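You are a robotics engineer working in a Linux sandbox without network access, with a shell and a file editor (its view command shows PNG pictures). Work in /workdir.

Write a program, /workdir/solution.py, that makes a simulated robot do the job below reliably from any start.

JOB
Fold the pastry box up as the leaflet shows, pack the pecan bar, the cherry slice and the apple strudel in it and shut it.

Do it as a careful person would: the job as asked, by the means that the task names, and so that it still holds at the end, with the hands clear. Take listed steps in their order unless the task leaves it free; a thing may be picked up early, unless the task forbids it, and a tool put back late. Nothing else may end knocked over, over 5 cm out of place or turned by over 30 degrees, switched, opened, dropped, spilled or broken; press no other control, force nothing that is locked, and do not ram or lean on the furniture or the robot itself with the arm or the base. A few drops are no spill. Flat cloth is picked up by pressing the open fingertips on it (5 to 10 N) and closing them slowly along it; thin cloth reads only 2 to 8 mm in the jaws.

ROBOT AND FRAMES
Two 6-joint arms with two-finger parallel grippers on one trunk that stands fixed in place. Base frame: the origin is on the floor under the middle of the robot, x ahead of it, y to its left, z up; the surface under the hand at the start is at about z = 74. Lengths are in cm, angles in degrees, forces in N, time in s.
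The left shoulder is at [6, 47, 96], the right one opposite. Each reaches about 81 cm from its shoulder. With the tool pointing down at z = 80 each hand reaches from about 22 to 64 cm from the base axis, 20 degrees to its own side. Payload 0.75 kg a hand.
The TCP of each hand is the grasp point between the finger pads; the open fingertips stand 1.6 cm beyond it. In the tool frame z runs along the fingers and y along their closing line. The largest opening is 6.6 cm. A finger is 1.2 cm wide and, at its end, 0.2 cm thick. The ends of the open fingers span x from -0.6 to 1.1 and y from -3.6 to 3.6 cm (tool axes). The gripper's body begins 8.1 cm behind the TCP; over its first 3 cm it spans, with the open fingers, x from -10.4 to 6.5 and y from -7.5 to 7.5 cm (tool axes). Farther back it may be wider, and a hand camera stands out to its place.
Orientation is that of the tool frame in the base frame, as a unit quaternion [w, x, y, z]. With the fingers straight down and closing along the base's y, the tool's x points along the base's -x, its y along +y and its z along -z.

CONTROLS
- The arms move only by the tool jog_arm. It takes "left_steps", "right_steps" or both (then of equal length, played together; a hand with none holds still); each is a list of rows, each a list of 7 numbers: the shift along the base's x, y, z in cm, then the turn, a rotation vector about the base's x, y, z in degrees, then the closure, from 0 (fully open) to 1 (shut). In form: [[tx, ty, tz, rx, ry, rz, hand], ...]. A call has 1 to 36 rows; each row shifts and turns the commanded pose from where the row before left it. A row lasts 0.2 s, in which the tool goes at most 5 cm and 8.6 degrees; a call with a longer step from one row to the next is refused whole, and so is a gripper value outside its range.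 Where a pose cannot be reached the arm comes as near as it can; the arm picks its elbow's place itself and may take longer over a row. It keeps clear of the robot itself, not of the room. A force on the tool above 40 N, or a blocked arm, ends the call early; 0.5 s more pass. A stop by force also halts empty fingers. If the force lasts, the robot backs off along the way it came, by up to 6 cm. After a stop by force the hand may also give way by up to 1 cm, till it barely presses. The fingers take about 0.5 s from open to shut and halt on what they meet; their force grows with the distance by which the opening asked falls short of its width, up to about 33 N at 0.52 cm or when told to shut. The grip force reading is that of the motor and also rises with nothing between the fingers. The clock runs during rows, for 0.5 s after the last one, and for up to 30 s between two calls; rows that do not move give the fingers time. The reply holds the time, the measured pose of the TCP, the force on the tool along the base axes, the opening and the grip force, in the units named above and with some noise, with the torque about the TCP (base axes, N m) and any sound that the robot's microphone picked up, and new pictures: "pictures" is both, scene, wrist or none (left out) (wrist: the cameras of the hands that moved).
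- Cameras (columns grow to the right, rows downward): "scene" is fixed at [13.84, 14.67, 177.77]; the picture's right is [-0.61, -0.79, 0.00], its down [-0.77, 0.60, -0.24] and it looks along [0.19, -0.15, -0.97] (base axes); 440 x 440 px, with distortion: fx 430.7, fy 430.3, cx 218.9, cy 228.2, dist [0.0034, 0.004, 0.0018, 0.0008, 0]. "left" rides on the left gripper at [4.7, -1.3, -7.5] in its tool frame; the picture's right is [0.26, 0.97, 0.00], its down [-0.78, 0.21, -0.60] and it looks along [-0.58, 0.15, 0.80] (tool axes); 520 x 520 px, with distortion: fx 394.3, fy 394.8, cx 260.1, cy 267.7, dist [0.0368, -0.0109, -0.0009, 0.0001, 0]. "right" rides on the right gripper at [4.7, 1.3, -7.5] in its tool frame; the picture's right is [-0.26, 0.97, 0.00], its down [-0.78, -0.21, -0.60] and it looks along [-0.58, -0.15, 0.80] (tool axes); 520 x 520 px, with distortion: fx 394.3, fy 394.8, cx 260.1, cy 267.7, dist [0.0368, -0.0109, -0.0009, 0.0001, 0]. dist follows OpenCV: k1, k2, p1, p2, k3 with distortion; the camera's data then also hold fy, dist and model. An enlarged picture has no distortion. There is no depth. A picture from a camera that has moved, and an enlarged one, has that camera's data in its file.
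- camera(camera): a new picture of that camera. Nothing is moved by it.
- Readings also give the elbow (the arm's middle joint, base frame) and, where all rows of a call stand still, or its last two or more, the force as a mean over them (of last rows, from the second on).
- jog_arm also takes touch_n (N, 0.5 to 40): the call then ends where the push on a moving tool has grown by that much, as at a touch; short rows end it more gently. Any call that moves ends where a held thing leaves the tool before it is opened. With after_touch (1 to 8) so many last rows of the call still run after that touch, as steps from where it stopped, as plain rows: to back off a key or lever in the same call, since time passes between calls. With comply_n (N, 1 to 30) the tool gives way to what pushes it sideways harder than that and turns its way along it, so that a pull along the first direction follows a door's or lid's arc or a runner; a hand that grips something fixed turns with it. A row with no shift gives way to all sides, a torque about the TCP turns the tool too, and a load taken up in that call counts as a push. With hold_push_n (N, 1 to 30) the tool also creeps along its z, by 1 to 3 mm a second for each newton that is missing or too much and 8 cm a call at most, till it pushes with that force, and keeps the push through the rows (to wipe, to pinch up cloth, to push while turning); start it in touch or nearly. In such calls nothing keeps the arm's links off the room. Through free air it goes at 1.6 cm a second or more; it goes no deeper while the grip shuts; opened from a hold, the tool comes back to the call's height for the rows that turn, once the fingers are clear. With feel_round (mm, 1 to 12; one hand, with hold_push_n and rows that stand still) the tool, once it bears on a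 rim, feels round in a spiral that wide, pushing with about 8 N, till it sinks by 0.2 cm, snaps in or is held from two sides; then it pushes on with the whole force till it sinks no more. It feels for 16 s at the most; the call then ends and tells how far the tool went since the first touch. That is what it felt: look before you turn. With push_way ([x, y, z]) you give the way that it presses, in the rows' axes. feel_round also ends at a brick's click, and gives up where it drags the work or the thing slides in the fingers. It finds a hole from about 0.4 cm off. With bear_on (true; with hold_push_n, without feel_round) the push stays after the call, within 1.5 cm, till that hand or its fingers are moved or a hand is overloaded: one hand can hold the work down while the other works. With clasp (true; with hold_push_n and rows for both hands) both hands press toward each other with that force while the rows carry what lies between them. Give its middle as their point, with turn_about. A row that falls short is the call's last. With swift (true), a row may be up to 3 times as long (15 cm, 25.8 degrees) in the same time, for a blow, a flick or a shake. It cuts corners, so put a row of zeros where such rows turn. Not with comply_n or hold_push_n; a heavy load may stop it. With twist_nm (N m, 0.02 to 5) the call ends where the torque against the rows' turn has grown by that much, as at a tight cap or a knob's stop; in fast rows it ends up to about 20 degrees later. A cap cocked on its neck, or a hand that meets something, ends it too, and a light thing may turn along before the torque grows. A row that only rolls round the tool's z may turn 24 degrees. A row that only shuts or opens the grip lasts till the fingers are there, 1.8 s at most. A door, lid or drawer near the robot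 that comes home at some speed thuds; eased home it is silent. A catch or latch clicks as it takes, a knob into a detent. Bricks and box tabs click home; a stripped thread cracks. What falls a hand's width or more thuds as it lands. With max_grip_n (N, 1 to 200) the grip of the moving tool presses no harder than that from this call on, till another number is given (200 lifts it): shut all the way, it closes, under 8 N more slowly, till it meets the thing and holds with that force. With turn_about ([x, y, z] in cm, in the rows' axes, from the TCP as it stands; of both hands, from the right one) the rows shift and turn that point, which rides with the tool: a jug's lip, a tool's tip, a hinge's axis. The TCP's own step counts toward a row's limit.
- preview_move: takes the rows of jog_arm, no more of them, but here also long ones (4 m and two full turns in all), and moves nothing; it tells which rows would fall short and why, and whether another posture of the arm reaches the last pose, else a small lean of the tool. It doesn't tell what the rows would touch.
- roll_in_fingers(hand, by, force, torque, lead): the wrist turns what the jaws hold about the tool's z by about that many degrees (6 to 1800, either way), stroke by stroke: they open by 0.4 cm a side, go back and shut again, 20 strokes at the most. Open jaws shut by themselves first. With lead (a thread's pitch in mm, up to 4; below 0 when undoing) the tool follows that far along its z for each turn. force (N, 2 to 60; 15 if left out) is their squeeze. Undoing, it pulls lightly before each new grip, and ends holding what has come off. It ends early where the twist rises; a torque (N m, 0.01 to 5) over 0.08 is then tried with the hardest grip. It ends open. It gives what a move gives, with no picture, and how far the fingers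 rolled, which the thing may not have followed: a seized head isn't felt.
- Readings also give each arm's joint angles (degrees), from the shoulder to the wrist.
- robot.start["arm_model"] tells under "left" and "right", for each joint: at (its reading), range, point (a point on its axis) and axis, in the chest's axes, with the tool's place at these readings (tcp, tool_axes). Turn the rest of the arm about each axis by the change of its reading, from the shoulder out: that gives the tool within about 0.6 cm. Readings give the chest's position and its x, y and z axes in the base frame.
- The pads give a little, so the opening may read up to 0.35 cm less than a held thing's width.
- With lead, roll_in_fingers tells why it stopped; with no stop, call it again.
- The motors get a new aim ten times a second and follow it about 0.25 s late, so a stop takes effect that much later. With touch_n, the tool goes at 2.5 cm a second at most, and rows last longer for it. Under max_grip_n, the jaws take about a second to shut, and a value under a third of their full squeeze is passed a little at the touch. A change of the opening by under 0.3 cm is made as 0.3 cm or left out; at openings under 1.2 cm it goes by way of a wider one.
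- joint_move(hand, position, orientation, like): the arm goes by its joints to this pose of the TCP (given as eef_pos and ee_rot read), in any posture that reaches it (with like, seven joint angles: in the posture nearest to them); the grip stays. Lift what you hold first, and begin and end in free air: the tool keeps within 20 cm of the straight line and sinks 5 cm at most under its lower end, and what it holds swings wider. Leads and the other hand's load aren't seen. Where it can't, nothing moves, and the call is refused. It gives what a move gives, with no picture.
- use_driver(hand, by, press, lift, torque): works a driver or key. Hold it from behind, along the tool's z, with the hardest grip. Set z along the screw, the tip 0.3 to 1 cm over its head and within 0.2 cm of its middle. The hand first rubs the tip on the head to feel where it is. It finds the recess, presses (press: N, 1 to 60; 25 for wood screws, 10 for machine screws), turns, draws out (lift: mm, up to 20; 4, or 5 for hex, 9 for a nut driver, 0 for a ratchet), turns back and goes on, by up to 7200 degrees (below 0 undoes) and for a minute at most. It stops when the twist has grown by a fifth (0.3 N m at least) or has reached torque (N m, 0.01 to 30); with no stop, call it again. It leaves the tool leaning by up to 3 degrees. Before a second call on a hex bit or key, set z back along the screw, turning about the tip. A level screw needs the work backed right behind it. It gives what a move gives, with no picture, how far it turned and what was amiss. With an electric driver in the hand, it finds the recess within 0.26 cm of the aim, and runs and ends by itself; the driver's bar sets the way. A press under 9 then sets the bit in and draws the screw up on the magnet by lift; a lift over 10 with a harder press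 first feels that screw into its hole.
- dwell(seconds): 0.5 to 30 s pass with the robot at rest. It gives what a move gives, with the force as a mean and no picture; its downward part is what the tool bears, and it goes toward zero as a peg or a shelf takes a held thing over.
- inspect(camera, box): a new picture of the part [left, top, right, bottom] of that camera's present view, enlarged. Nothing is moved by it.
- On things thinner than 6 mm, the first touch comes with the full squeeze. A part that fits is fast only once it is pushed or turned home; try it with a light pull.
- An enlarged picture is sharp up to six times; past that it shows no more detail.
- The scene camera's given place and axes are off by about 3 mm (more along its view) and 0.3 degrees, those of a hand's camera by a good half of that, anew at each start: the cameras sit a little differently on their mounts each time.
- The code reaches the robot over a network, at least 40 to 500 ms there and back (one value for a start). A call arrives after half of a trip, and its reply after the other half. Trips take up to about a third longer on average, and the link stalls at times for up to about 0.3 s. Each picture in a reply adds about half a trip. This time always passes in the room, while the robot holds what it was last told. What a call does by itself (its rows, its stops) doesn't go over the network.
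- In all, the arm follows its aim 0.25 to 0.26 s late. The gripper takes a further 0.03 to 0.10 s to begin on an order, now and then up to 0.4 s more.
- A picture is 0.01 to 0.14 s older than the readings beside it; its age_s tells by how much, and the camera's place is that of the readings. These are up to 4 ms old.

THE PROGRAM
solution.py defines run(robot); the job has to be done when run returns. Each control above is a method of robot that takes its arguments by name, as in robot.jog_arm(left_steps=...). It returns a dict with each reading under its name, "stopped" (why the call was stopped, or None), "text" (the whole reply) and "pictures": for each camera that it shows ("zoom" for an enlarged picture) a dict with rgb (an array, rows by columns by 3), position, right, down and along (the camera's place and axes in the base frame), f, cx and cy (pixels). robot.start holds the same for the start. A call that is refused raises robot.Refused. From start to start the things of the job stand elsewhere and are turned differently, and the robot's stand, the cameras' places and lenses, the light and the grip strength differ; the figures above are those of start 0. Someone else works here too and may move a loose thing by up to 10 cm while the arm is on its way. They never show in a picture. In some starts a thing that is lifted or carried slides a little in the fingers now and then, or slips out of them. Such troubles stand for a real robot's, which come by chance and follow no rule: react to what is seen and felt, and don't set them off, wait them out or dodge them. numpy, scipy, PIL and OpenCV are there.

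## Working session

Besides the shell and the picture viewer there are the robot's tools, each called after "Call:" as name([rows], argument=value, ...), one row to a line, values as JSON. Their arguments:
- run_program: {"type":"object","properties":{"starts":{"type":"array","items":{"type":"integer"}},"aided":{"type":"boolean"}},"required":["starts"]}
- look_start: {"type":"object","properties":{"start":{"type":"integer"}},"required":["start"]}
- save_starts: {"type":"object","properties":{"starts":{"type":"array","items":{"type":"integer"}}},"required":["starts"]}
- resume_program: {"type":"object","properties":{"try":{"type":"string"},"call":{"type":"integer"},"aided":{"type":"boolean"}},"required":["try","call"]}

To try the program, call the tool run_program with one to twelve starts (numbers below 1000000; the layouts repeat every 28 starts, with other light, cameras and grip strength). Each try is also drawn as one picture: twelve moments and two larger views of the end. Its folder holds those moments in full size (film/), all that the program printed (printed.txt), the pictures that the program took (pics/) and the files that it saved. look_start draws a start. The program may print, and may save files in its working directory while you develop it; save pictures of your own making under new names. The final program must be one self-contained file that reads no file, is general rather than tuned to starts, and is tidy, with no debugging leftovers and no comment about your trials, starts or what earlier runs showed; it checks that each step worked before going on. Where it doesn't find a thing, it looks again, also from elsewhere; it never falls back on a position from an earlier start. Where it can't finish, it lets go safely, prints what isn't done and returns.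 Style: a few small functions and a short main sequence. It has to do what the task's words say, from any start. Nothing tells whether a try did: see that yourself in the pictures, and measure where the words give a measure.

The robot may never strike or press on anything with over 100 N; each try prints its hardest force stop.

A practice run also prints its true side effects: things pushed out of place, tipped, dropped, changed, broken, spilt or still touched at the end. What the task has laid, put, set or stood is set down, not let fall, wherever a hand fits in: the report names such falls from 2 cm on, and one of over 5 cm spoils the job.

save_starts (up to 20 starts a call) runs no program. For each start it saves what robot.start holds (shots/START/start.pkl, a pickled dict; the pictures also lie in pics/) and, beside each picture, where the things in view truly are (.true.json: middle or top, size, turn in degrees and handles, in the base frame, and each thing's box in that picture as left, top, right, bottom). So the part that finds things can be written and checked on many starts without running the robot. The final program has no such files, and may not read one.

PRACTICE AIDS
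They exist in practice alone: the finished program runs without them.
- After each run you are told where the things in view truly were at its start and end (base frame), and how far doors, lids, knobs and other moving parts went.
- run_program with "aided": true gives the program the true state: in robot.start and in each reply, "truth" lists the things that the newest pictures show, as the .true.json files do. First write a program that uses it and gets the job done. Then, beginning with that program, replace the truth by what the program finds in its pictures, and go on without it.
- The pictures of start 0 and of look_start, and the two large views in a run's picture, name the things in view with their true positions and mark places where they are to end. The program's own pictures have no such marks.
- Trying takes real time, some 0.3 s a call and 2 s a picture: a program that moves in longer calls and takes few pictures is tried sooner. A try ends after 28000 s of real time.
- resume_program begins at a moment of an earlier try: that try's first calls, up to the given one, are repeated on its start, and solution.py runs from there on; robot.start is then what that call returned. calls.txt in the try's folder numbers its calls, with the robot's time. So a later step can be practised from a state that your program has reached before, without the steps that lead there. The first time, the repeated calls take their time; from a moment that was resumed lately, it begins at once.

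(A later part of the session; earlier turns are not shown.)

```bash
cd /workdir/runs; for s in 2 22; do sed -n '/==== get_bear/,/==== placed/p' 074_start$s/log.txt | grep -vE '^ *[0-9]+[lr] [^h]*$' | sed -E 's/\[[-0-9, ]+\] step \[[^]]*\]//; s/  +/ /g' | cut -c1-150 | grep -v ====; done;  sed -n '/==== placed/,$p' 074_start22/log.txt | cut -c1-150 | sed -n 14,24p
```

```text
 20 look4 q=0.81 148 err [ 0.2 0.2 -0.8] 
 expect left 15
 42 look5 q=0.82 148 err [ 0.2 0.1 -0.8] left=11±2(11)
 expect left 32
 63 look6 q=0.81 186 err [ 0.1 0.1 -0.9] left=32±3(32)
 expect left 76
 84 look7 q=0.70 152 err [ 0.2 0. -0.5] 
 96 look8 q=0.73 193 err [ 0.3 0.1 -0.3] 
100 look9 q=0.78 129 err [ 0.3 -0. -0. ] 
114l 9.7,3.1,0.5 e0.0,0.1,0.0 F11,-3,24 w5.88/16 right=8.6 
115l 9.6,3.1,0.8 e0.0,0.1,0.0 F15,-4,23 w5.82/14 right=16.6 
116l 9.5,3.1,1.1 e-0.0,0.1,0.0 F10,-2,22 w5.73/15 right=25.0 
117l 9.4,3.0,1.4 e0.0,0.1,0.1 F13,-5,24 w5.64/15 right=32.7 
118l 8.6,3.1,1.2 e-0.6,0.1,-0.3 F5,-1,22 w3.90/0 left=74.7 right=14.3 @37.6,14.6,-10 
 expect right 15
122 look10 q=0.80 134 err [ 0.3 -0.1 0. ] right=14±3(14)
137l 9.4,3.0,0.5 e-0.1,0.0,0.0 F13,-3,21 w5.42/10 right=22.8 @37.1,14.7,-10 
138l 9.3,3.0,0.7 e-0.1,0.0,0.0 F13,-5,21 w5.34/10 right=30.5 
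139l 9.2,3.0,1.0 e-0.1,0.0,0.0 F12,-2,24 w5.24/10 right=38.6 
140l 9.1,3.0,1.3 e-0.1,-0.0,0.0 F11,-3,25 w5.12/9 right=46.2 
141l 8.9,3.0,1.5 e-0.1,-0.0,0.0 F8,-1,24 w4.99/9 right=53.8 
142l 8.7,2.9,1.7 e-0.1,-0.1,0.1 F11,-4,20 w4.84/9 right=61.2 
143l 8.4,3.0,1.9 e-0.2,-0.0,0.1 F8,-1,21 w4.62/10 right=68.9 
144l 9.1,3.0,2.5 e-0.2,-0.0,0.1 F-3,1,7 w6.58/0 right=33.0 
 expect right 34
147 look11 q=0.76 167 err [ 0.3 -0.1 -0.3] right=32±3(33)
154l 9.3,2.9,0.3 e-0.1,-0.0,-0.0 F13,-5,15 w5.19/2 a1 ask5.2 goal2.0 right=33.6 
155l 8.9,3.0,0.3 e-0.2,-0.0,-0.0 F8,-2,20 w4.62/3 a1 ask4.5 goal2.0 right=44.6 
156l 8.6,3.0,0.3 e-0.2,-0.0,-0.0 F10,-2,25 w4.04/3 a1 ask3.9 goal2.0 right=53.6 
157l 8.3,3.0,0.3 e-0.2,-0.0,-0.0 F9,-2,25 w3.46/3 a1 ask3.3 goal2.0 right=61.9 
158l 8.0,3.0,0.3 e-0.2,-0.0,-0.0 F9,-2,24 w2.79/2 a1 ask2.8 goal2.0 right=71.0 
159l 7.7,2.9,0.3 e-0.2,-0.0,-0.0 F11,-4,24 w2.18/2 a1 ask2.1 goal2.0 right=79.3 
160l 7.5,3.0,0.3 e-0.0,-0.0,0.0 F12,-4,22 w1.90/1 a1 ask1.9 goal2.0 right=82.7 
161l 7.5,2.9,0.4 e0.1,-0.0,-0.0 F13,-5,25 w1.83/0 a8 ask1.8 goal1.9 right=90.8 
162l 7.4,2.9,0.6 e0.1,-0.1,0.1 F12,-5,23 w1.79/0 a15 ask1.7 goal1.8 right=97.8 
163l 7.4,2.9,0.7 e0.0,-0.0,0.1 F12,-5,22 w1.76/0 a22 ask1.7 goal1.8 right=104.4 
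164l 7.3,2.9,0.8 e0.0,-0.1,0.1 F8,-2,23 w1.70/0 a29 ask1.6 goal1.7 right=110.8 
165l 7.0,2.9,0.8 e-0.2,-0.1,0.1 F9,-3,22 w1.33/0 a36 ask1.4 goal1.5 right=123.5 @36.6,14.7,-10 
166l 6.9,2.9,0.9 e-0.1,-0.1,0.2 F5,-1,32 w1.25/0 a43 ask1.3 goal1.4 right=129.3 
167l 6.9,2.8,0.9 e-0.1,-0.2,0.2 F5,-0,30 w1.25/0 a44 ask1.3 goal1.4 right=130.0 
168l 8.8,2.9,2.7 e-0.2,-0.1,0.1 F-5,2,11 w6.53/0 right=73.6 
 expect right 76
171 look12 q=0.65 137 err [ 0.2 -0.1 -0. ] 
175 look13 q=0.71 129 err [ 0.2 -0.1 -0. ] 
 expect inner 8
196 look14 q=0.72 125 err [ 0.3 -0.1 0.1] inner=0±2(1)
 expect inner 22
221 look15 q=0.71 123 err [ 0.2 -0.1 -0. ] inner=16±3(14)
223 look16 q=0.58 160 err [0.1 0. 0.2] inner=16±3(14)
232 look17 q=0.58 158 err [0.1 0.1 0.2] inner=15±3(14)
felt left back ear 0.66
248 look18 q=0.61 182 err [0.1 0.1 0.3] inner=15±3(14)
254l 2.3,8.3,1.1 e0.2,0.3,-0.1 F-1,2,-1 w5.69/0 right=73.2 RBE=107.3 
256l 8.3,7.7,1.7 e0.0,0.2,-0.3 F-6,3,2 w5.10/0 right=72.3 RBE=119.2 
257l 8.6,5.9,1.8 e0.2,0.1,-0.2 F-9,2,2 w1.62/0 right=74.9 RBE=164.6 
258l 8.5,5.9,1.9 e0.2,0.1,-0.1 F-1,2,7 w0.81/9 right=80.8 RBE=172.0 
felt right back ear 0.81
259l 7.7,6.0,1.6 e0.2,0.2,-0.3 F10,-1,-5 w4.42/0 right=73.2 RBE=136.4 
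264 look19 q=0.64 196 err [0.1 0.1 0.2] inner=15±3(14)
278 look20 q=0.58 230 err [0. 0.3 0. ] inner=16±1(14)
felt left front ear 0.66
293 look21 q=0.58 226 err [ 0.1 0.3 -0.3] inner=16±1(14)
299r 2.1,-7.9,1.4 e0.0,0.1,0.2 F-5,-12,4 w5.75/0 right=72.7 RFE=110.9 
300r 9.5,-13.9,2.2 e0.0,0.1,0.2 F-6,-9,4 w5.75/0 right=67.5 RFE=55.7 
302r 8.6,-5.7,2.3 e0.2,0.1,0.3 F-7,-13,4 w1.85/1 right=78.3 RFE=160.6 
303r 8.5,-5.7,2.3 e0.1,0.1,0.3 F-4,-7,5 w0.75/10 right=87.0 RFE=172.0 @37.5,17.6,-11 
felt right front ear 0.75
304r 7.6,-5.8,1.6 e0.0,-0.0,-0.4 F8,15,-8 w4.39/1 right=74.2 RFE=134.8 
305r 7.8,-12.3,7.8 e-0.2,0.3,-0.2 F5,11,-7 w5.60/0 right=73.9 RFE=94.2 
309 look22 q=0.59 243 err [ 0. 0.3 -0.3] inner=16±1(14) right=72±1(74)
323 look23 q=0.55 284 err [0.1 0.2 0. ] front=35±4(40) top=5±5(2) inner=29±8(21)
339 look24 q=0.58 201 err [ 0.1 0.1 -0.2] front=39±2(40) top=3±5(2) inner=22±5(21)
 22 look4 q=0.78 137 err [-0.5 -0.3 0.5] 
 expect left 25
 45 look5 q=0.80 131 err [-0.5 -0.3 0.4] left=19±3(18)
 expect left 37
 69 look6 q=0.67 145 err [-0.5 -0.3 0.2] left=39±2(37)
 expect left 76
 91 look7 q=0.65 135 err [-0.6 -0.4 0.1] left=78±1(76)
103 look8 q=0.78 212 err [-0.6 -0.3 0.4] 
107 look9 q=0.76 126 err [-0.6 -0.3 0.4] 
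122l 9.7,2.8,0.5 e-0.0,-0.2,-0.0 F10,-2,24 w5.98/15 right=8.2 
123l 9.6,2.8,0.8 e-0.1,-0.2,-0.0 F14,-3,22 w5.95/15 right=16.7 
124l 9.5,2.8,1.1 e-0.1,-0.1,0.0 F11,-3,26 w5.84/14 right=24.8 
125l 9.3,2.8,1.4 e-0.1,-0.2,0.0 F8,-1,25 w5.77/14 right=32.6 
126l 8.8,2.9,1.3 e-0.5,-0.1,-0.4 F5,-1,20 w3.95/0 right=13.6 @38.7,15.2,-11 
 expect right 15
130 look10 q=0.78 128 err [-0.5 -0.3 0.2] right=13±2(14)
143l 9.7,2.9,0.5 e0.1,-0.1,-0.0 F14,-5,22 w5.63/9 right=22.0 
144l 9.6,2.9,0.8 e0.0,-0.1,0.0 F14,-4,25 w5.56/9 right=30.5 
145l 9.5,2.9,1.0 e0.0,-0.1,0.0 F8,-1,22 w5.42/9 right=38.5 
146l 9.3,2.9,1.3 e-0.0,-0.1,0.0 F10,-3,25 w5.28/8 right=46.7 
147l 9.1,2.9,1.5 e-0.0,-0.1,0.0 F7,-3,26 w5.14/8 right=54.9 
148l 8.9,2.9,1.7 e-0.1,-0.1,0.0 F6,-2,21 w4.97/8 right=62.8 
149l 8.6,3.0,1.9 e-0.1,-0.0,0.0 F6,-0,20 w4.65/9 right=69.9 @38.2,15.3,-11 
150l 9.3,3.0,2.5 e-0.1,-0.0,0.1 F-6,4,9 w6.51/0 right=34.3 
 expect right 34
153 look11 q=0.66 143 err [-0.5 -0.3 0.5] right=34±3(34)
162l 9.3,3.0,0.3 e-0.0,-0.0,-0.0 F12,-3,15 w5.28/2 a1 ask5.2 goal2.0 right=35.3 
163l 9.2,3.0,0.3 e0.1,0.0,-0.0 F11,-3,19 w5.11/8 a1 ask4.6 goal2.0 right=38.9 
164l 8.8,3.0,0.6 e-0.1,0.0,-0.1 F11,-3,24 w4.44/0 a8 ask4.4 goal2.0 right=56.2 
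165l 8.5,3.0,0.6 e-0.1,0.0,-0.0 F6,0,22 w3.81/3 a8 ask3.7 goal2.0 right=66.1 
166l 8.2,3.0,0.5 e-0.1,-0.0,-0.0 F5,1,26 w3.18/2 a8 ask3.1 goal2.0 right=75.0 
167l 7.9,3.0,0.5 e-0.1,-0.0,-0.1 F8,-3,26 w2.52/1 a8 ask2.5 goal2.0 right=83.4 
168l 7.6,3.0,0.4 e-0.1,-0.0,-0.0 F10,-2,23 w1.96/3 a8 ask1.9 goal2.0 right=90.7 
169l 7.5,3.0,0.6 e0.1,0.0,0.0 F10,-3,23 w1.93/2 a15 ask1.8 goal1.9 right=98.1 
170l 7.4,3.0,0.7 e0.1,-0.0,0.0 F9,-3,22 w1.85/0 a22 ask1.7 goal1.8 right=104.9 
171l 7.2,3.0,0.7 e0.0,-0.0,0.0 F4,-1,25 w1.57/0 a29 ask1.6 goal1.7 right=117.1 
172l 7.1,3.0,0.8 e0.0,-0.0,0.1 F7,-1,21 w1.50/0 a36 ask1.5 goal1.6 right=123.2 
173l 6.9,3.0,0.7 e-0.1,-0.0,-0.0 F2,1,29 w1.19/0 a43 ask1.3 goal1.4 right=134.3 
174l 6.9,3.0,0.7 e-0.0,0.0,0.1 F2,3,27 w1.19/0 a44 ask1.3 goal1.4 right=134.8 
175l 8.8,3.0,2.7 e-0.1,-0.0,0.1 F-8,3,9 w6.54/0 right=74.9 
 expect right 76
178 look12 q=0.61 126 err [-0.5 -0.3 -0.1] 
182 look13 q=0.66 116 err [-0.5 -0.2 -0.2] 
 expect inner 13
202 look14 q=0.68 125 err [-0.5 -0.3 -0.1] inner=4±2(5)
 expect inner 25
226 look15 q=0.69 136 err [-0.5 -0.3 -0.2] inner=25±3(27)
228 look16 q=0.58 159 err [-0.5 -0.2 -0.1] inner=25±3(27)
237 look17 q=0.58 160 err [-0.6 -0.2 -0.2] inner=25±3(27)
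felt left back ear 0.73
252 look18 q=0.62 186 err [-0.5 -0.2 -0.3] inner=25±3(27)
258l 2.3,8.3,1.1 e0.2,0.3,-0.1 F-4,3,2 w5.60/0 right=69.7 RBE=109.0 
260l 8.4,7.7,1.9 e0.1,0.3,-0.1 F-9,1,2 w5.00/0 right=69.1 RBE=121.5 
261l 8.5,6.0,2.0 e0.1,0.2,0.0 F-8,2,3 w1.93/0 right=76.8 RBE=159.3 
262l 8.5,6.0,2.0 e0.1,0.2,0.0 F-2,3,7 w0.70/20 right=85.5 RBE=172.0 
felt right back ear 0.7
263l 7.5,6.0,1.7 e-0.0,0.2,-0.3 F11,-2,-5 w4.44/0 right=75.0 RBE=135.7 
264l 7.8,12.7,7.7 e-0.2,0.1,-0.3 F1,-1,-5 w5.63/0 right=74.6 RBE=92.6 
268 look19 q=0.65 203 err [-0.5 -0.2 -0.3] inner=25±3(27)
281 look20 q=0.59 232 err [-0.5 0.2 0. ] 
felt left front ear 0.66
298 look21 q=0.59 234 err [-0.4 0.1 0.7] 
305r 2.1,-8.0,1.4 e-0.0,0.0,0.2 F-6,-10,3 w5.56/0 right=74.1 RFE=108.4 
306r 9.6,-13.9,2.1 e0.1,0.1,0.1 F-7,-8,3 w5.56/0 right=68.4 RFE=53.8 
308r 8.5,-5.8,2.3 e0.1,-0.0,0.3 F-3,-7,2 w1.82/1 right=81.5 RFE=159.3 
309r 8.5,-5.8,2.4 e0.1,-0.0,0.4 F-8,-13,4 w0.73/10 right=88.8 RFE=172.0 
felt right front ear 0.73
310r 7.6,-5.9,1.6 e0.0,-0.1,-0.4 F10,15,-7 w4.38/0 right=76.6 RFE=134.3 
311r 7.8,-12.4,7.7 e-0.2,0.2,-0.3 F7,10,-6 w5.71/0 right=75.2 RFE=93.4 
315 look22 q=0.61 259 err [-0.4 0.2 0.6] 
327 look23 q=0.60 343 err [-0.5 0.1 0.6] front=35±1(38) top=5±4(1) inner=29±4(27)
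343 look24 q=0.64 239 err [-0.3 -0.2 0.2] front=36±1(38) top=5±4(1) inner=29±4(27)
356r 2.9,-18.9,8.4 e-0.1,0.1,0.1 F1,-0,3 w5.00/0   
357r 3.0,-18.0,4.8 e-0.0,0.0,0.1 F-4,-6,4 w5.00/0   
358r 2.9,-8.7,6.4 e-0.1,0.3,0.4 F-5,-10,2 w4.65/0  front=91.1 top=5.5 inner=38.4 
359r 2.9,-7.8,4.5 e-0.1,0.3,-0.0 F-3,-4,9 w4.51/2  front=90.6 top=11.2 inner=71.1 left=77.0 LFE=94.5 right=76.7 RFE=95.7 
360r 2.9,-7.9,4.0 e-0.1,0.2,-0.5 F5,6,9 w4.51/3  front=89.0 inner=82.2 left=78.1 LFE=92.3 right=78.1 RFE=93.6 
361r 2.8,-8.1,3.8 e-0.2,0.0,-0.7 F-3,-2,10 w4.55/3  front=87.5 top=9.8 inner=89.2 left=79.0 LFE=89.8 right=79.1 RFE=91.1 
362r 2.8,-8.1,3.5 e-0.2,0.0,-1.0 F4,6,10 w4.55/3  front=87.2 inner=94.7 left=79.9 LFE=88.9 right=80.3 RFE=90.1 
363r 2.8,-8.2,3.3 e-0.2,-0.1,-1.2 F4,7,8 w4.55/4  inner=99.6 left=80.9 right=81.1 RFE=89.4 
364r 2.8,-7.8,2.5 e-0.2,0.1,0.0 F-6,-7,8 w3.50/1  front=90.6 top=11.2 inner=115.1 left=83.2 LFE=90.6 right=83.2 RFE=90.6 
365r 2.8,-8.3,2.0 e-0.2,0.2,0.4 F-9,-14,14 w1.82/15  front=89.7 top=40.0 inner=118.4 left=86.3 LFE=89.6 right=86.3 RFE=89.6 
366r 2.8,-8.7,1.7 e-0.2,-0.2,0.2 F-4,-7,14 w0.94/21  front=90.6 top=54.3 inner=122.4 left=87.4 LFE=90.0 right=87.4 RFE=90.0 
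```

```bash
cd /workdir/dev; ls -la . src; wc -l src/*.py; cat b.sh; cat mall.py; cat s.sh; cat l.sh
```

```text
.:
total 140
drwxr-xr-x 4 agent agent  4096 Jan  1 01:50 .
drwxr-xr-x 8 agent agent  4096 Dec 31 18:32 ..
-rwxr-xr-x 1 agent agent   569 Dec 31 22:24 b.sh
-rw-r--r-- 1 agent agent  4607 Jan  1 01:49 dry.py
-rw-r--r-- 1 agent agent   688 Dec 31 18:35 e1.py
-rw-r--r-- 1 agent agent  1056 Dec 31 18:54 e2.py
-rw-r--r-- 1 agent agent   671 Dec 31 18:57 e3.py
-rw-r--r-- 1 agent agent  1038 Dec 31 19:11 e4.py
-rw-r--r-- 1 agent agent   936 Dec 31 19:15 e5.py
-rw-r--r-- 1 agent agent  1018 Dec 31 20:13 k.py
-rw-r--r-- 1 agent agent  2893 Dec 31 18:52 kin.py
-rwxr-xr-x 1 agent agent   334 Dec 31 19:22 l.sh
-rwxr-xr-x 1 agent agent   239 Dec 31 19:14 last.sh
-rw-r--r-- 1 agent agent   286 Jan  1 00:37 lay.py
-rw-r--r-- 1 agent agent  3708 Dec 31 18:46 lib0.py
-rw-r--r-- 1 agent agent   664 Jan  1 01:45 m1.py
-rw-r--r-- 1 agent agent   249 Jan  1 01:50 mall.py
-rwxr-xr-x 1 agent agent    88 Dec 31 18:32 mk.sh
-rw-r--r-- 1 agent agent   452 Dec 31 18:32 mont.py
-rw-r--r-- 1 agent agent   744 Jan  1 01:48 off.py
-rw-r--r-- 1 agent agent   996 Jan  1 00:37 ortho.py
-rw-r--r-- 1 agent agent   606 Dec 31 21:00 rep.py
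-rw-r--r-- 1 agent agent   749 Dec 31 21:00 rep2.py
-rw-r--r-- 1 agent agent   532 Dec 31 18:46 res.py
-rw-r--r-- 1 agent agent   447 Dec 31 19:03 resume.py
-rwxr-xr-x 1 agent agent   290 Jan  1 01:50 s.sh
drwxr-xr-x 2 agent agent  4096 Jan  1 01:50 src
drwxr-xr-x 2 agent agent  4096 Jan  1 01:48 src_old
-rw-r--r-- 1 agent agent  2379 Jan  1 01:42 t.py
-rw-r--r-- 1 agent agent  2594 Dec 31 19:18 tools.py
-rw-r--r-- 1 agent agent 15076 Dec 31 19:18 vis.py

src:
total 88
drwxr-xr-x 2 agent agent  4096 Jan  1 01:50 .
drwxr-xr-x 4 agent agent  4096 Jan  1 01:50 ..
-rw-r--r-- 1 agent agent  3746 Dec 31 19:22 10_geo.py
-rw-r--r-- 1 agent agent 15957 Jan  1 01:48 20_vis.py
-rw-r--r-- 1 agent agent  2626 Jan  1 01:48 25_pastry.py
-rw-r--r-- 1 agent agent 11274 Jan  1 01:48 30_arm.py
-rw-r--r-- 1 agent agent  7869 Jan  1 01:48 40_fold.py
-rw-r--r-- 1 agent agent  6363 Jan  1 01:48 50_crease.py
-rw-r--r-- 1 agent agent  7784 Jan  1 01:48 60_walls.py
-rw-r--r-- 1 agent agent  3534 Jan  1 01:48 70_pack.py
-rw-r--r-- 1 agent agent  3125 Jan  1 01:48 75_lid.py
-rw-r--r-- 1 agent agent  2338 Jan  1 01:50 78_main.py
-rw-r--r-- 1 agent agent  4995 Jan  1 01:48 90_dev.py
  123 src/10_geo.py
  321 src/20_vis.py
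   52 src/25_pastry.py
  248 src/30_arm.py
  195 src/40_fold.py
  139 src/50_crease.py
  171 src/60_walls.py
   80 src/70_pack.py
   73 src/75_lid.py
   73 src/78_main.py
   74 src/90_dev.py
 1549 total
#!/bin/bash
# b.sh main.py [run checkpoint]: dev build
cd /workdir/dev; cat src/[1-7]*.py src/90_dev.py $1 > /workdir/solution.py
if [ -n "$2" ]; then python3 - "$2" "$3" >> /workdir/solution.py <<'P'
import sys,glob,base64,pickle
k=sys.argv[2]
f=glob.glob(f'/workdir/runs/{sys.argv[1]}*/'+('snaps.pkl' if k.isdigit() else f'ck_{k}.pkl'))[0]; b=open(f,'rb').read()
if k.isdigit(): b=pickle.loads(b)[int(k)]
print(f'RESUME={base64.b64encode(b)!r}'); print(f.split('/')[-2],'call',pickle.loads(b)['calls'],file=sys.stderr)
P
fi
python3 -m py_compile /workdir/solution.py
def main(cell):
    cell.verbose=1
    for i,step in enumerate(STEPS):
        if i<getattr(cell,'stage',0): continue
        step(cell); cell.stage=i+1; cell.mark(step.__name__)
    cell.call('dwell',seconds=10); cell.call('camera',camera='scene')
#!/bin/bash
# s.sh n [pattern]: summary of the last n runs
for d in $(ls -d /workdir/runs/* | tail -${1:-1}); do echo "## $(basename $d) $(grep -c FAILED $d/log.txt) failed looks"; grep -E "${2:-====|Trouble|Error}" $d/log.txt | cut -c1-${W:-200} | sed 's/==== //' | tail -n ${N:-12}; done
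#!/bin/bash
# l.sh [cols size n]: log and fit pictures of the last run (or of R=glob)
d=$(ls -d /workdir/runs/${R:-*} | tail -1); echo $d; cut -c1-${W:-210} $d/log.txt | tail -n ${N:-150}; tail -5 $d/printed.txt
f=$(ls $d/fit_*.jpg 2>/dev/null| tail -n ${3:-8}); [ -n "$f" ] && python3 /workdir/dev/mont.py ${1:-4} ${2:-340} $f; true
```

```bash
cd /workdir/dev; cat src/10_geo.py src/30_arm.py
```

```text
"""Folds the pastry box, packs the three pastries in it and shuts it.

Lengths are in cm and angles in degrees. The box's own frame has its origin under the middle of
the base, X across the box, Y toward the lid and Z up.
"""
import cv2
import numpy as np
from scipy.spatial.transform import Rotation
import pickle, copy, time, traceback  #dev
np.set_printoptions(precision=2, suppress=True, linewidth=200)  #dev
LOG = open('log.txt', 'w')  #dev
def log(*a): print(*a, file=LOG, flush=True)  #dev

TABLE = 74.0
UP = np.array([0.0, 0.0, 1.0])


class Trouble(Exception):
    """A step did not work."""


# ---------------------------------------------------------------- geometry and the arms' joints
def rv(v):
    angle = np.linalg.norm(v) * np.pi / 180
    if angle < 1e-12:
        return np.eye(3)
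    x, y, z = unit(v)
    cross = np.array([[0, -z, y], [z, 0, -x], [-y, x, 0]])
    return np.eye(3) + np.sin(angle) * cross + (1 - np.cos(angle)) * cross @ cross


def rvec(R):
    return Rotation.from_matrix(R).as_rotvec(degrees=True)


def Rx(a):
    return rv([a, 0, 0])


def Ry(a):
    return rv([0, a, 0])


def Rz(a):
    return rv([0, 0, a])


def sind(a):
    return np.sin(np.radians(a))


def cosd(a):
    return np.cos(np.radians(a))


def atand(y, x):
    return np.degrees(np.arctan2(y, x))


def unit(v):
    return np.asarray(v, float) / np.linalg.norm(v)


def frame(z, y):
    """The tool's axes with the fingers along z and the closing line as near to y as can be."""
    z = unit(z)
    y = unit(y - z * (z @ y))
    return np.column_stack([np.cross(y, z), y, z])


SHOULDER = {'left': np.array([6, 47, 96.0]), 'right': np.array([6, -47, 96.0])}
SENSE = {'left': np.array([-1, 1, 1, -1, 1, -1]), 'right': np.ones(6)}
UPPER_ARM, CRANK, FOREARM, WRIST = np.hypot(30, 6), atand(6, 30), 30.0, 20.0
LIMITS = np.array([[-175, 175], [-104, 70], [CRANK + 6, 178], [-175, 175], [4, 126], [-175, 175]])


def chain(hand, q):
    """Elbow, wrist, TCP and tool axes at these joint angles."""
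    q = q * SENSE[hand]
    elbow = SHOULDER[hand] + UPPER_ARM * (Rz(q[0]) @ Ry(q[1] + CRANK))[:, 2]
    forearm = Rz(q[0]) @ Ry(q[1] + q[2])
    wrist = elbow + FOREARM * forearm[:, 2]
    R = forearm @ Rz(q[3]) @ Ry(q[4]) @ Rz(q[5])
    return elbow, wrist, wrist + WRIST * R[:, 2], R


def fk(hand, q):
    return chain(hand, q)[2:]


def ik(hand, p, R):
    """Joint angles for a pose; beyond reach, those of the stretched arm."""
    d = p - WRIST * R[:, 2] - SHOULDER[hand]
    bend = np.degrees(np.arccos(np.clip((d @ d - UPPER_ARM ** 2 - FOREARM ** 2) / (2 * UPPER_ARM * FOREARM), -1, 1)))
    lean = atand(np.hypot(d[0], d[1]), d[2]) - atand(FOREARM * sind(bend), UPPER_ARM + FOREARM * cosd(bend))
    swing = atand(d[1], d[0])
    W = (Rz(swing) @ Ry(lean + bend)).T @ R
    return SENSE[hand] * [swing, lean - CRANK, bend + CRANK, atand(W[1, 2], W[0, 2]),
                          atand(np.hypot(W[0, 2], W[1, 2]), W[2, 2]), atand(W[2, 1], -W[2, 0])]


def leeway(q):
    """Degrees to the nearest joint limit; below 0 the pose is out of reach."""
    return min((q - LIMITS[:, 0]).min(), (LIMITS[:, 1] - q).min())


def jacobian(hand, q):
    """Turn and shift of the tool for one degree of each joint."""
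    p, R = fk(hand, q)
    moved = [fk(hand, q + 0.01 * e) for e in np.eye(6)]
    return 100 * np.array([[*rvec(R2 @ R.T), *(p2 - p)] for p2, R2 in moved]).T


def fingertip(side=0, opening=0.0):
    """The inner edge of a fingertip (side 1 or -1), or the point between both, in the tool frame."""
    return np.array([0.42, side * opening / 2, 1.6])


def put(point, place, R):
    """The pose, with axes R, that has the given point of the tool at the given place."""
    return np.asarray(place, float) - R @ point, R


# ---------------------------------------------------------------- the arms
OPEN = 6.6
FRICTION = np.array([0.08, 0.68, 0.38, 0.15, 0.2, 0.15])
GIVE = np.array([0.7, 0.19, 0.19, 0.9, 0.13, 2.0])


class Arm:
    """Moves one hand in true poses: makes up for its joints' offsets, sag and friction."""

    def __init__(self, cell, hand):
        self.cell, self.hand = cell, hand
        self.errors = np.zeros(12)
        self.grip = 0.0
        self.forget_aim()

    def read(self, name):
        return np.array(self.cell.reply[f'{self.hand}_{name}'], float)

    def read_pose(self):
        return self.read('eef_pos'), Rotation.from_quat(np.roll(self.read('ee_rot'), -1)).as_matrix()

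    def read_joints(self):
        return ik(self.hand, *self.read_pose())

    def forget_aim(self):
        """After a stop the robot holds the hand where it is, by an aim that can only be guessed."""
        self.q, self.load, self.way, self.trim = self.read_joints(), np.zeros(3), np.zeros(6), np.zeros(6)
        self.sent, self.guessed = self.aim(self.q), True

    def true(self, q):
        p, R = fk(self.hand, q + self.errors[:6])
        return p + self.errors[6:9], R

    def pose(self):
        return self.true(self.read_joints())

    def tip(self):
        """Where the point between the fingertips is, in the box's frame."""
        p, R = self.pose()
        return self.cell.in_box_frame(p + R @ fingertip())

    def goal(self):
        return self.true(self.q)

    def joints(self, p, R):
        return ik(self.hand, p - self.errors[6:9], R) - self.errors[:6]

    def leeway(self, *poses):
        return min(leeway(self.joints(p, R)) for p, R in poses)

    def aim(self, q):
        """The pose to ask for so that the joints come to rest at q, pushing with the load."""
        self.way = np.clip(self.way + (q - self.q) / 0.2, -1, 1)
        self.q = q
        elbow, _, tcp, _ = chain(self.hand, q)
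        sag = np.zeros(6)
        sag[1:3] = -0.023 * np.hypot(*(tcp - SHOULDER[self.hand])[:2]), -0.012 * np.hypot(*(tcp - elbow)[:2])
        push = GIVE * (self.load @ jacobian(self.hand, q)[3:]) * 1.8 / np.pi if self.load.any() else 0
        return fk(self.hand, np.clip(q + sag + push + FRICTION * self.way + self.trim, *LIMITS.T))

    def rows(self, q):
        p, R = self.aim(q)
        shift, spin = p - self.sent[0], rvec(R @ self.sent[1].T)
        n = int(max(np.linalg.norm(shift) / 4.9, np.linalg.norm(spin) / 8.5)) + 1
        self.sent = p, R
        return [[float(x) for x in (*shift / n, *spin / n, self.grip)]] * n

    def follow(self, poses, step=3.0, turn=6.0, rest=0, **options):
        """Straight through the poses; a pose may have a new opening as its third entry."""
        path, (p, R), grip = [], self.goal(), self.grip
        for pose in poses:
            shift, spin = pose[0] - p, rvec(pose[1] @ R.T)
            new_grip = float(np.clip(1 - pose[2] / OPEN, 0, 1)) if len(pose) > 2 else grip
            n = int(max(np.linalg.norm(shift) / step, np.linalg.norm(spin) / turn)) + 1
            path += [(self.joints(p + t * shift, rv(t * spin) @ R), grip + t * (new_grip - grip))
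                     for t in np.arange(1, n + 1) / n]
            p, R, grip = pose[0], pose[1], new_grip
        return self.play(path + path[-1:] * rest, **options)

    def play(self, path, load=None, **options):
        """Runs (joints, grip) pairs while the load goes to a new one. Tells whether the arm got through."""
        if min(leeway(q) for q, _ in path) < -1:
            raise Trouble(f'the {self.hand} hand cannot reach')
        loads = np.linspace(self.load, self.load if load is None else load, len(path) + 1)[1:]
        rows = []
        for (q, self.grip), self.load in zip(path, loads):
            rows += self.rows(q)
        for start in range(0, len(rows), 36):
            reply = self.cell.call('jog_arm', **{self.hand + '_steps': rows[start:start + 36]}, pictures='none', **options)
            self.cell.trace(self)  #dev
            if reply['stopped'] or 'out of reach' in reply['text']:
                self.forget_aim()
                if reply['stopped']:
                    self.other().recover()
                return False
        return True

    def other(self):
        return self.cell.left if self.hand == 'right' else self.cell.right

    def recover(self):
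        """A stop takes the aim from both arms: takes up this one's push again."""
        load = self.load
        self.forget_aim()
        if load.any():
            self.push(load)

    def move(self, p, R, **options):
        return self.follow([(p, R)], **options)

    def swing(self, p, R):
        """A long way through free air, the wrist going round the way that its joints allow."""
        self.wake()
        start, end = self.q, self.joints(p, R)
        p0 = self.goal()[0]
        n = int(max(np.linalg.norm(p - p0) / 3.2, np.abs(end - start)[[0, 3, 4, 5]].sum() / 7)) + 1
        path = []
        for t in np.arange(1, n + 1) / n:
            q = start + t * (end - start)
            straight = self.joints(p0 + t * (p - p0), self.true(q)[1])
            path.append((straight if leeway(straight) > 0 else q, self.grip))
        return self.play(path)

    def settle(self, within=0.15, tries=3):
        """Takes out what the hand is still off its goal, in free air."""
        for _ in range(tries):
            (p, R), (p0, R0) = self.pose(), self.goal()
            if np.linalg.norm(p - p0) < within and np.linalg.norm(rvec(R @ R0.T)) < 4 * within:
                break
            miss = self.q - self.read_joints()
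            wrong = np.abs(miss) > 0.06
            self.trim = np.clip(self.trim + np.where(miss * self.way > 0.5 * np.abs(miss), miss, 0.4 * miss) * wrong, -1.5, 1.5)
            self.way = np.where(wrong, np.sign(miss), self.way)
            self.play([(self.q, self.grip)])

    def set_opening(self, opening, rest=2, **options):
        self.grip = float(np.clip(1 - opening / OPEN, 0, 1))
        return self.play([(self.q, self.grip)] * (1 + rest), **options)

    def push(self, load):
        """Stays where it is and pushes with this force."""
        return self.play([(self.q, self.grip)] * (1 + int(np.linalg.norm(load - self.load) / 4)), load=load)

    def wake(self):
        """In free air, replaces a guessed aim by a known one."""
        if not self.guessed:
            return
        p, R = self.aim(self.q)
        self.cell.call('joint_move', hand=self.hand, position=p.tolist(),
                       orientation=np.roll(Rotation.from_matrix(R).as_quat(), 1).tolist())
        self.sent, self.guessed = (p, R), False

    def view(self):
        """A new picture from this hand's camera, placed where the camera truly is."""
        picture = self.cell.call('camera', camera=self.hand)['pictures'][self.hand]
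        return self.placed(picture)

    def placed(self, picture):
        (p0, R0), (p, R) = self.read_pose(), self.pose()
        eye = p + R @ (R0.T @ (picture['position'] - p0) + self.errors[9:])
        axes = R @ R0.T @ np.column_stack([picture['right'], picture['down'], picture['along']])
        return View(picture, eye, axes, (p, R), self.read('opening'))


class Cell:
    """The robot, and one estimate (a Kalman filter) of both arms' errors and the box's state."""
    ERRORS = {'left': slice(0, 12), 'right': slice(12, 24)}
    BOX = 24

    def __init__(self, robot):
        self.robot, self.reply, self.clicks = robot, robot.start, 0
        self.wood = self.tray = None
        self.calls, self.truth, self.verbose, self.shots = 0, {}, 0, []  #dev
        self.take_truth()  #dev
        self.left, self.right = Arm(self, 'left'), Arm(self, 'right')
        self.box = Box([40, 12, TABLE], np.eye(3))
        arm = [1, 0.6, 0.6, 2.8, 2.5, 2.8, 0.6, 0.4, 0.3, 0.15, 0.15, 0.15]
        self.cov = np.diag(np.array(arm * 2 + [9, 9, 25] + [0.1] * len(CREASES)) ** 2)

    def call(self, name, **arguments):
        try:
            reply = getattr(self.robot, name)(**arguments)
        except self.robot.Refused as refusal:
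            raise Trouble(f'{name} was refused: {refusal}')
        self.reply = {**self.reply, **reply}
        self.clicks += 'click' in reply['text']
        self.calls += 1; self.take_truth(); self.snap()  #dev
        return reply

    def doubt(self, shift=0.0, turn=0.0, **creases):
        """Notes that the box may have been moved, and its creases bent, by about so much."""
        spread = [shift, shift, turn] + [creases.get(name.replace(' ', '_'), 0) for name in CREASES]
        self.cov[self.BOX:, self.BOX:] += np.diag(np.square(spread))

    def expect(self, name, angle, spread):
        """Notes where a crease should be now."""
        i = self.BOX + 3 + CREASES.index(name)
        self.cov[i] = self.cov[:, i] = 0
        self.box.angles[name], self.cov[i, i] = angle, spread ** 2

    def spread(self, name):
        return np.sqrt(self.cov.diagonal()[self.BOX + 3 + CREASES.index(name)])

    def look(self, arm, maybe=(), reach=0, turn=0):
        """Fits the box to a picture from the hand's camera. Tells whether it was found there.

        maybe lists other angles that its creases may have. With reach and turn it is sought
        that far from where it was thought to be."""
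        view = arm.view()
        p, R = arm.pose()
        cov, found = self.cov.copy(), []
        if reach:
            place = slice(self.BOX, self.BOX + 3)
            cov[place] = cov[:, place] = 0
            cov[place, place] = np.diag(np.square([2.5, 2.5, 6]))
        places = candidates(view, self.box, reach, turn) if reach else [self.box]
        for box in [place.bent(angles) for place in places for angles in ({}, *maybe)]:
            A = np.zeros((6 + len(CREASES), len(cov)))
            A[:6, self.ERRORS[arm.hand]] = -np.hstack(
                [jacobian(arm.hand, arm.read_joints()), np.eye(6)[:, 3:], np.vstack([0 * R, R])])
            A[3:5, self.BOX:self.BOX + 2] = np.eye(2)
            A[:6, self.BOX + 2] = [*UP, *np.cross(UP, p - box.p) * np.pi / 180]
            A[6:, self.BOX + 3:] = np.eye(len(CREASES))
            prior = A @ cov @ A.T + np.diag(np.square([0.25] * 3 + [0.06] * 3 + [0.3] * len(CREASES)))
            found.append((*fit(view, box, p, prior), box, A, prior))
        score, step, posterior, quality, box, A, prior = max(found, key=lambda f: f[0])
        self.shot(view, box.stepped(step, p), quality)  #dev
        if quality < 0.38:
            log('   look FAILED', round(quality, 2), view.scores)  #dev
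            return False
        self.box, self.cov = box, cov
        gain = self.cov @ A.T @ np.linalg.inv(prior)
        change = gain @ step
        self.cov = self.cov - gain @ (prior - posterior) @ gain.T
        for other in (self.left, self.right):
            other.errors += change[self.ERRORS[other.hand]]
        x, y, yaw, *angles = change[self.BOX:]
        self.box = self.box.stepped(np.array([0, 0, yaw, x, y, 0, *angles]), self.box.p)
        self.compare(f'look{len(self.shots) - 1} q={quality:.2f} {round(score)} {view.scores} step {step[:6].round(1)}')  #dev
        return True

    def at(self, *xyz):
        return self.box.point(xyz)

    def in_box_frame(self, point):
        return (point - self.box.p) @ self.box.R
```

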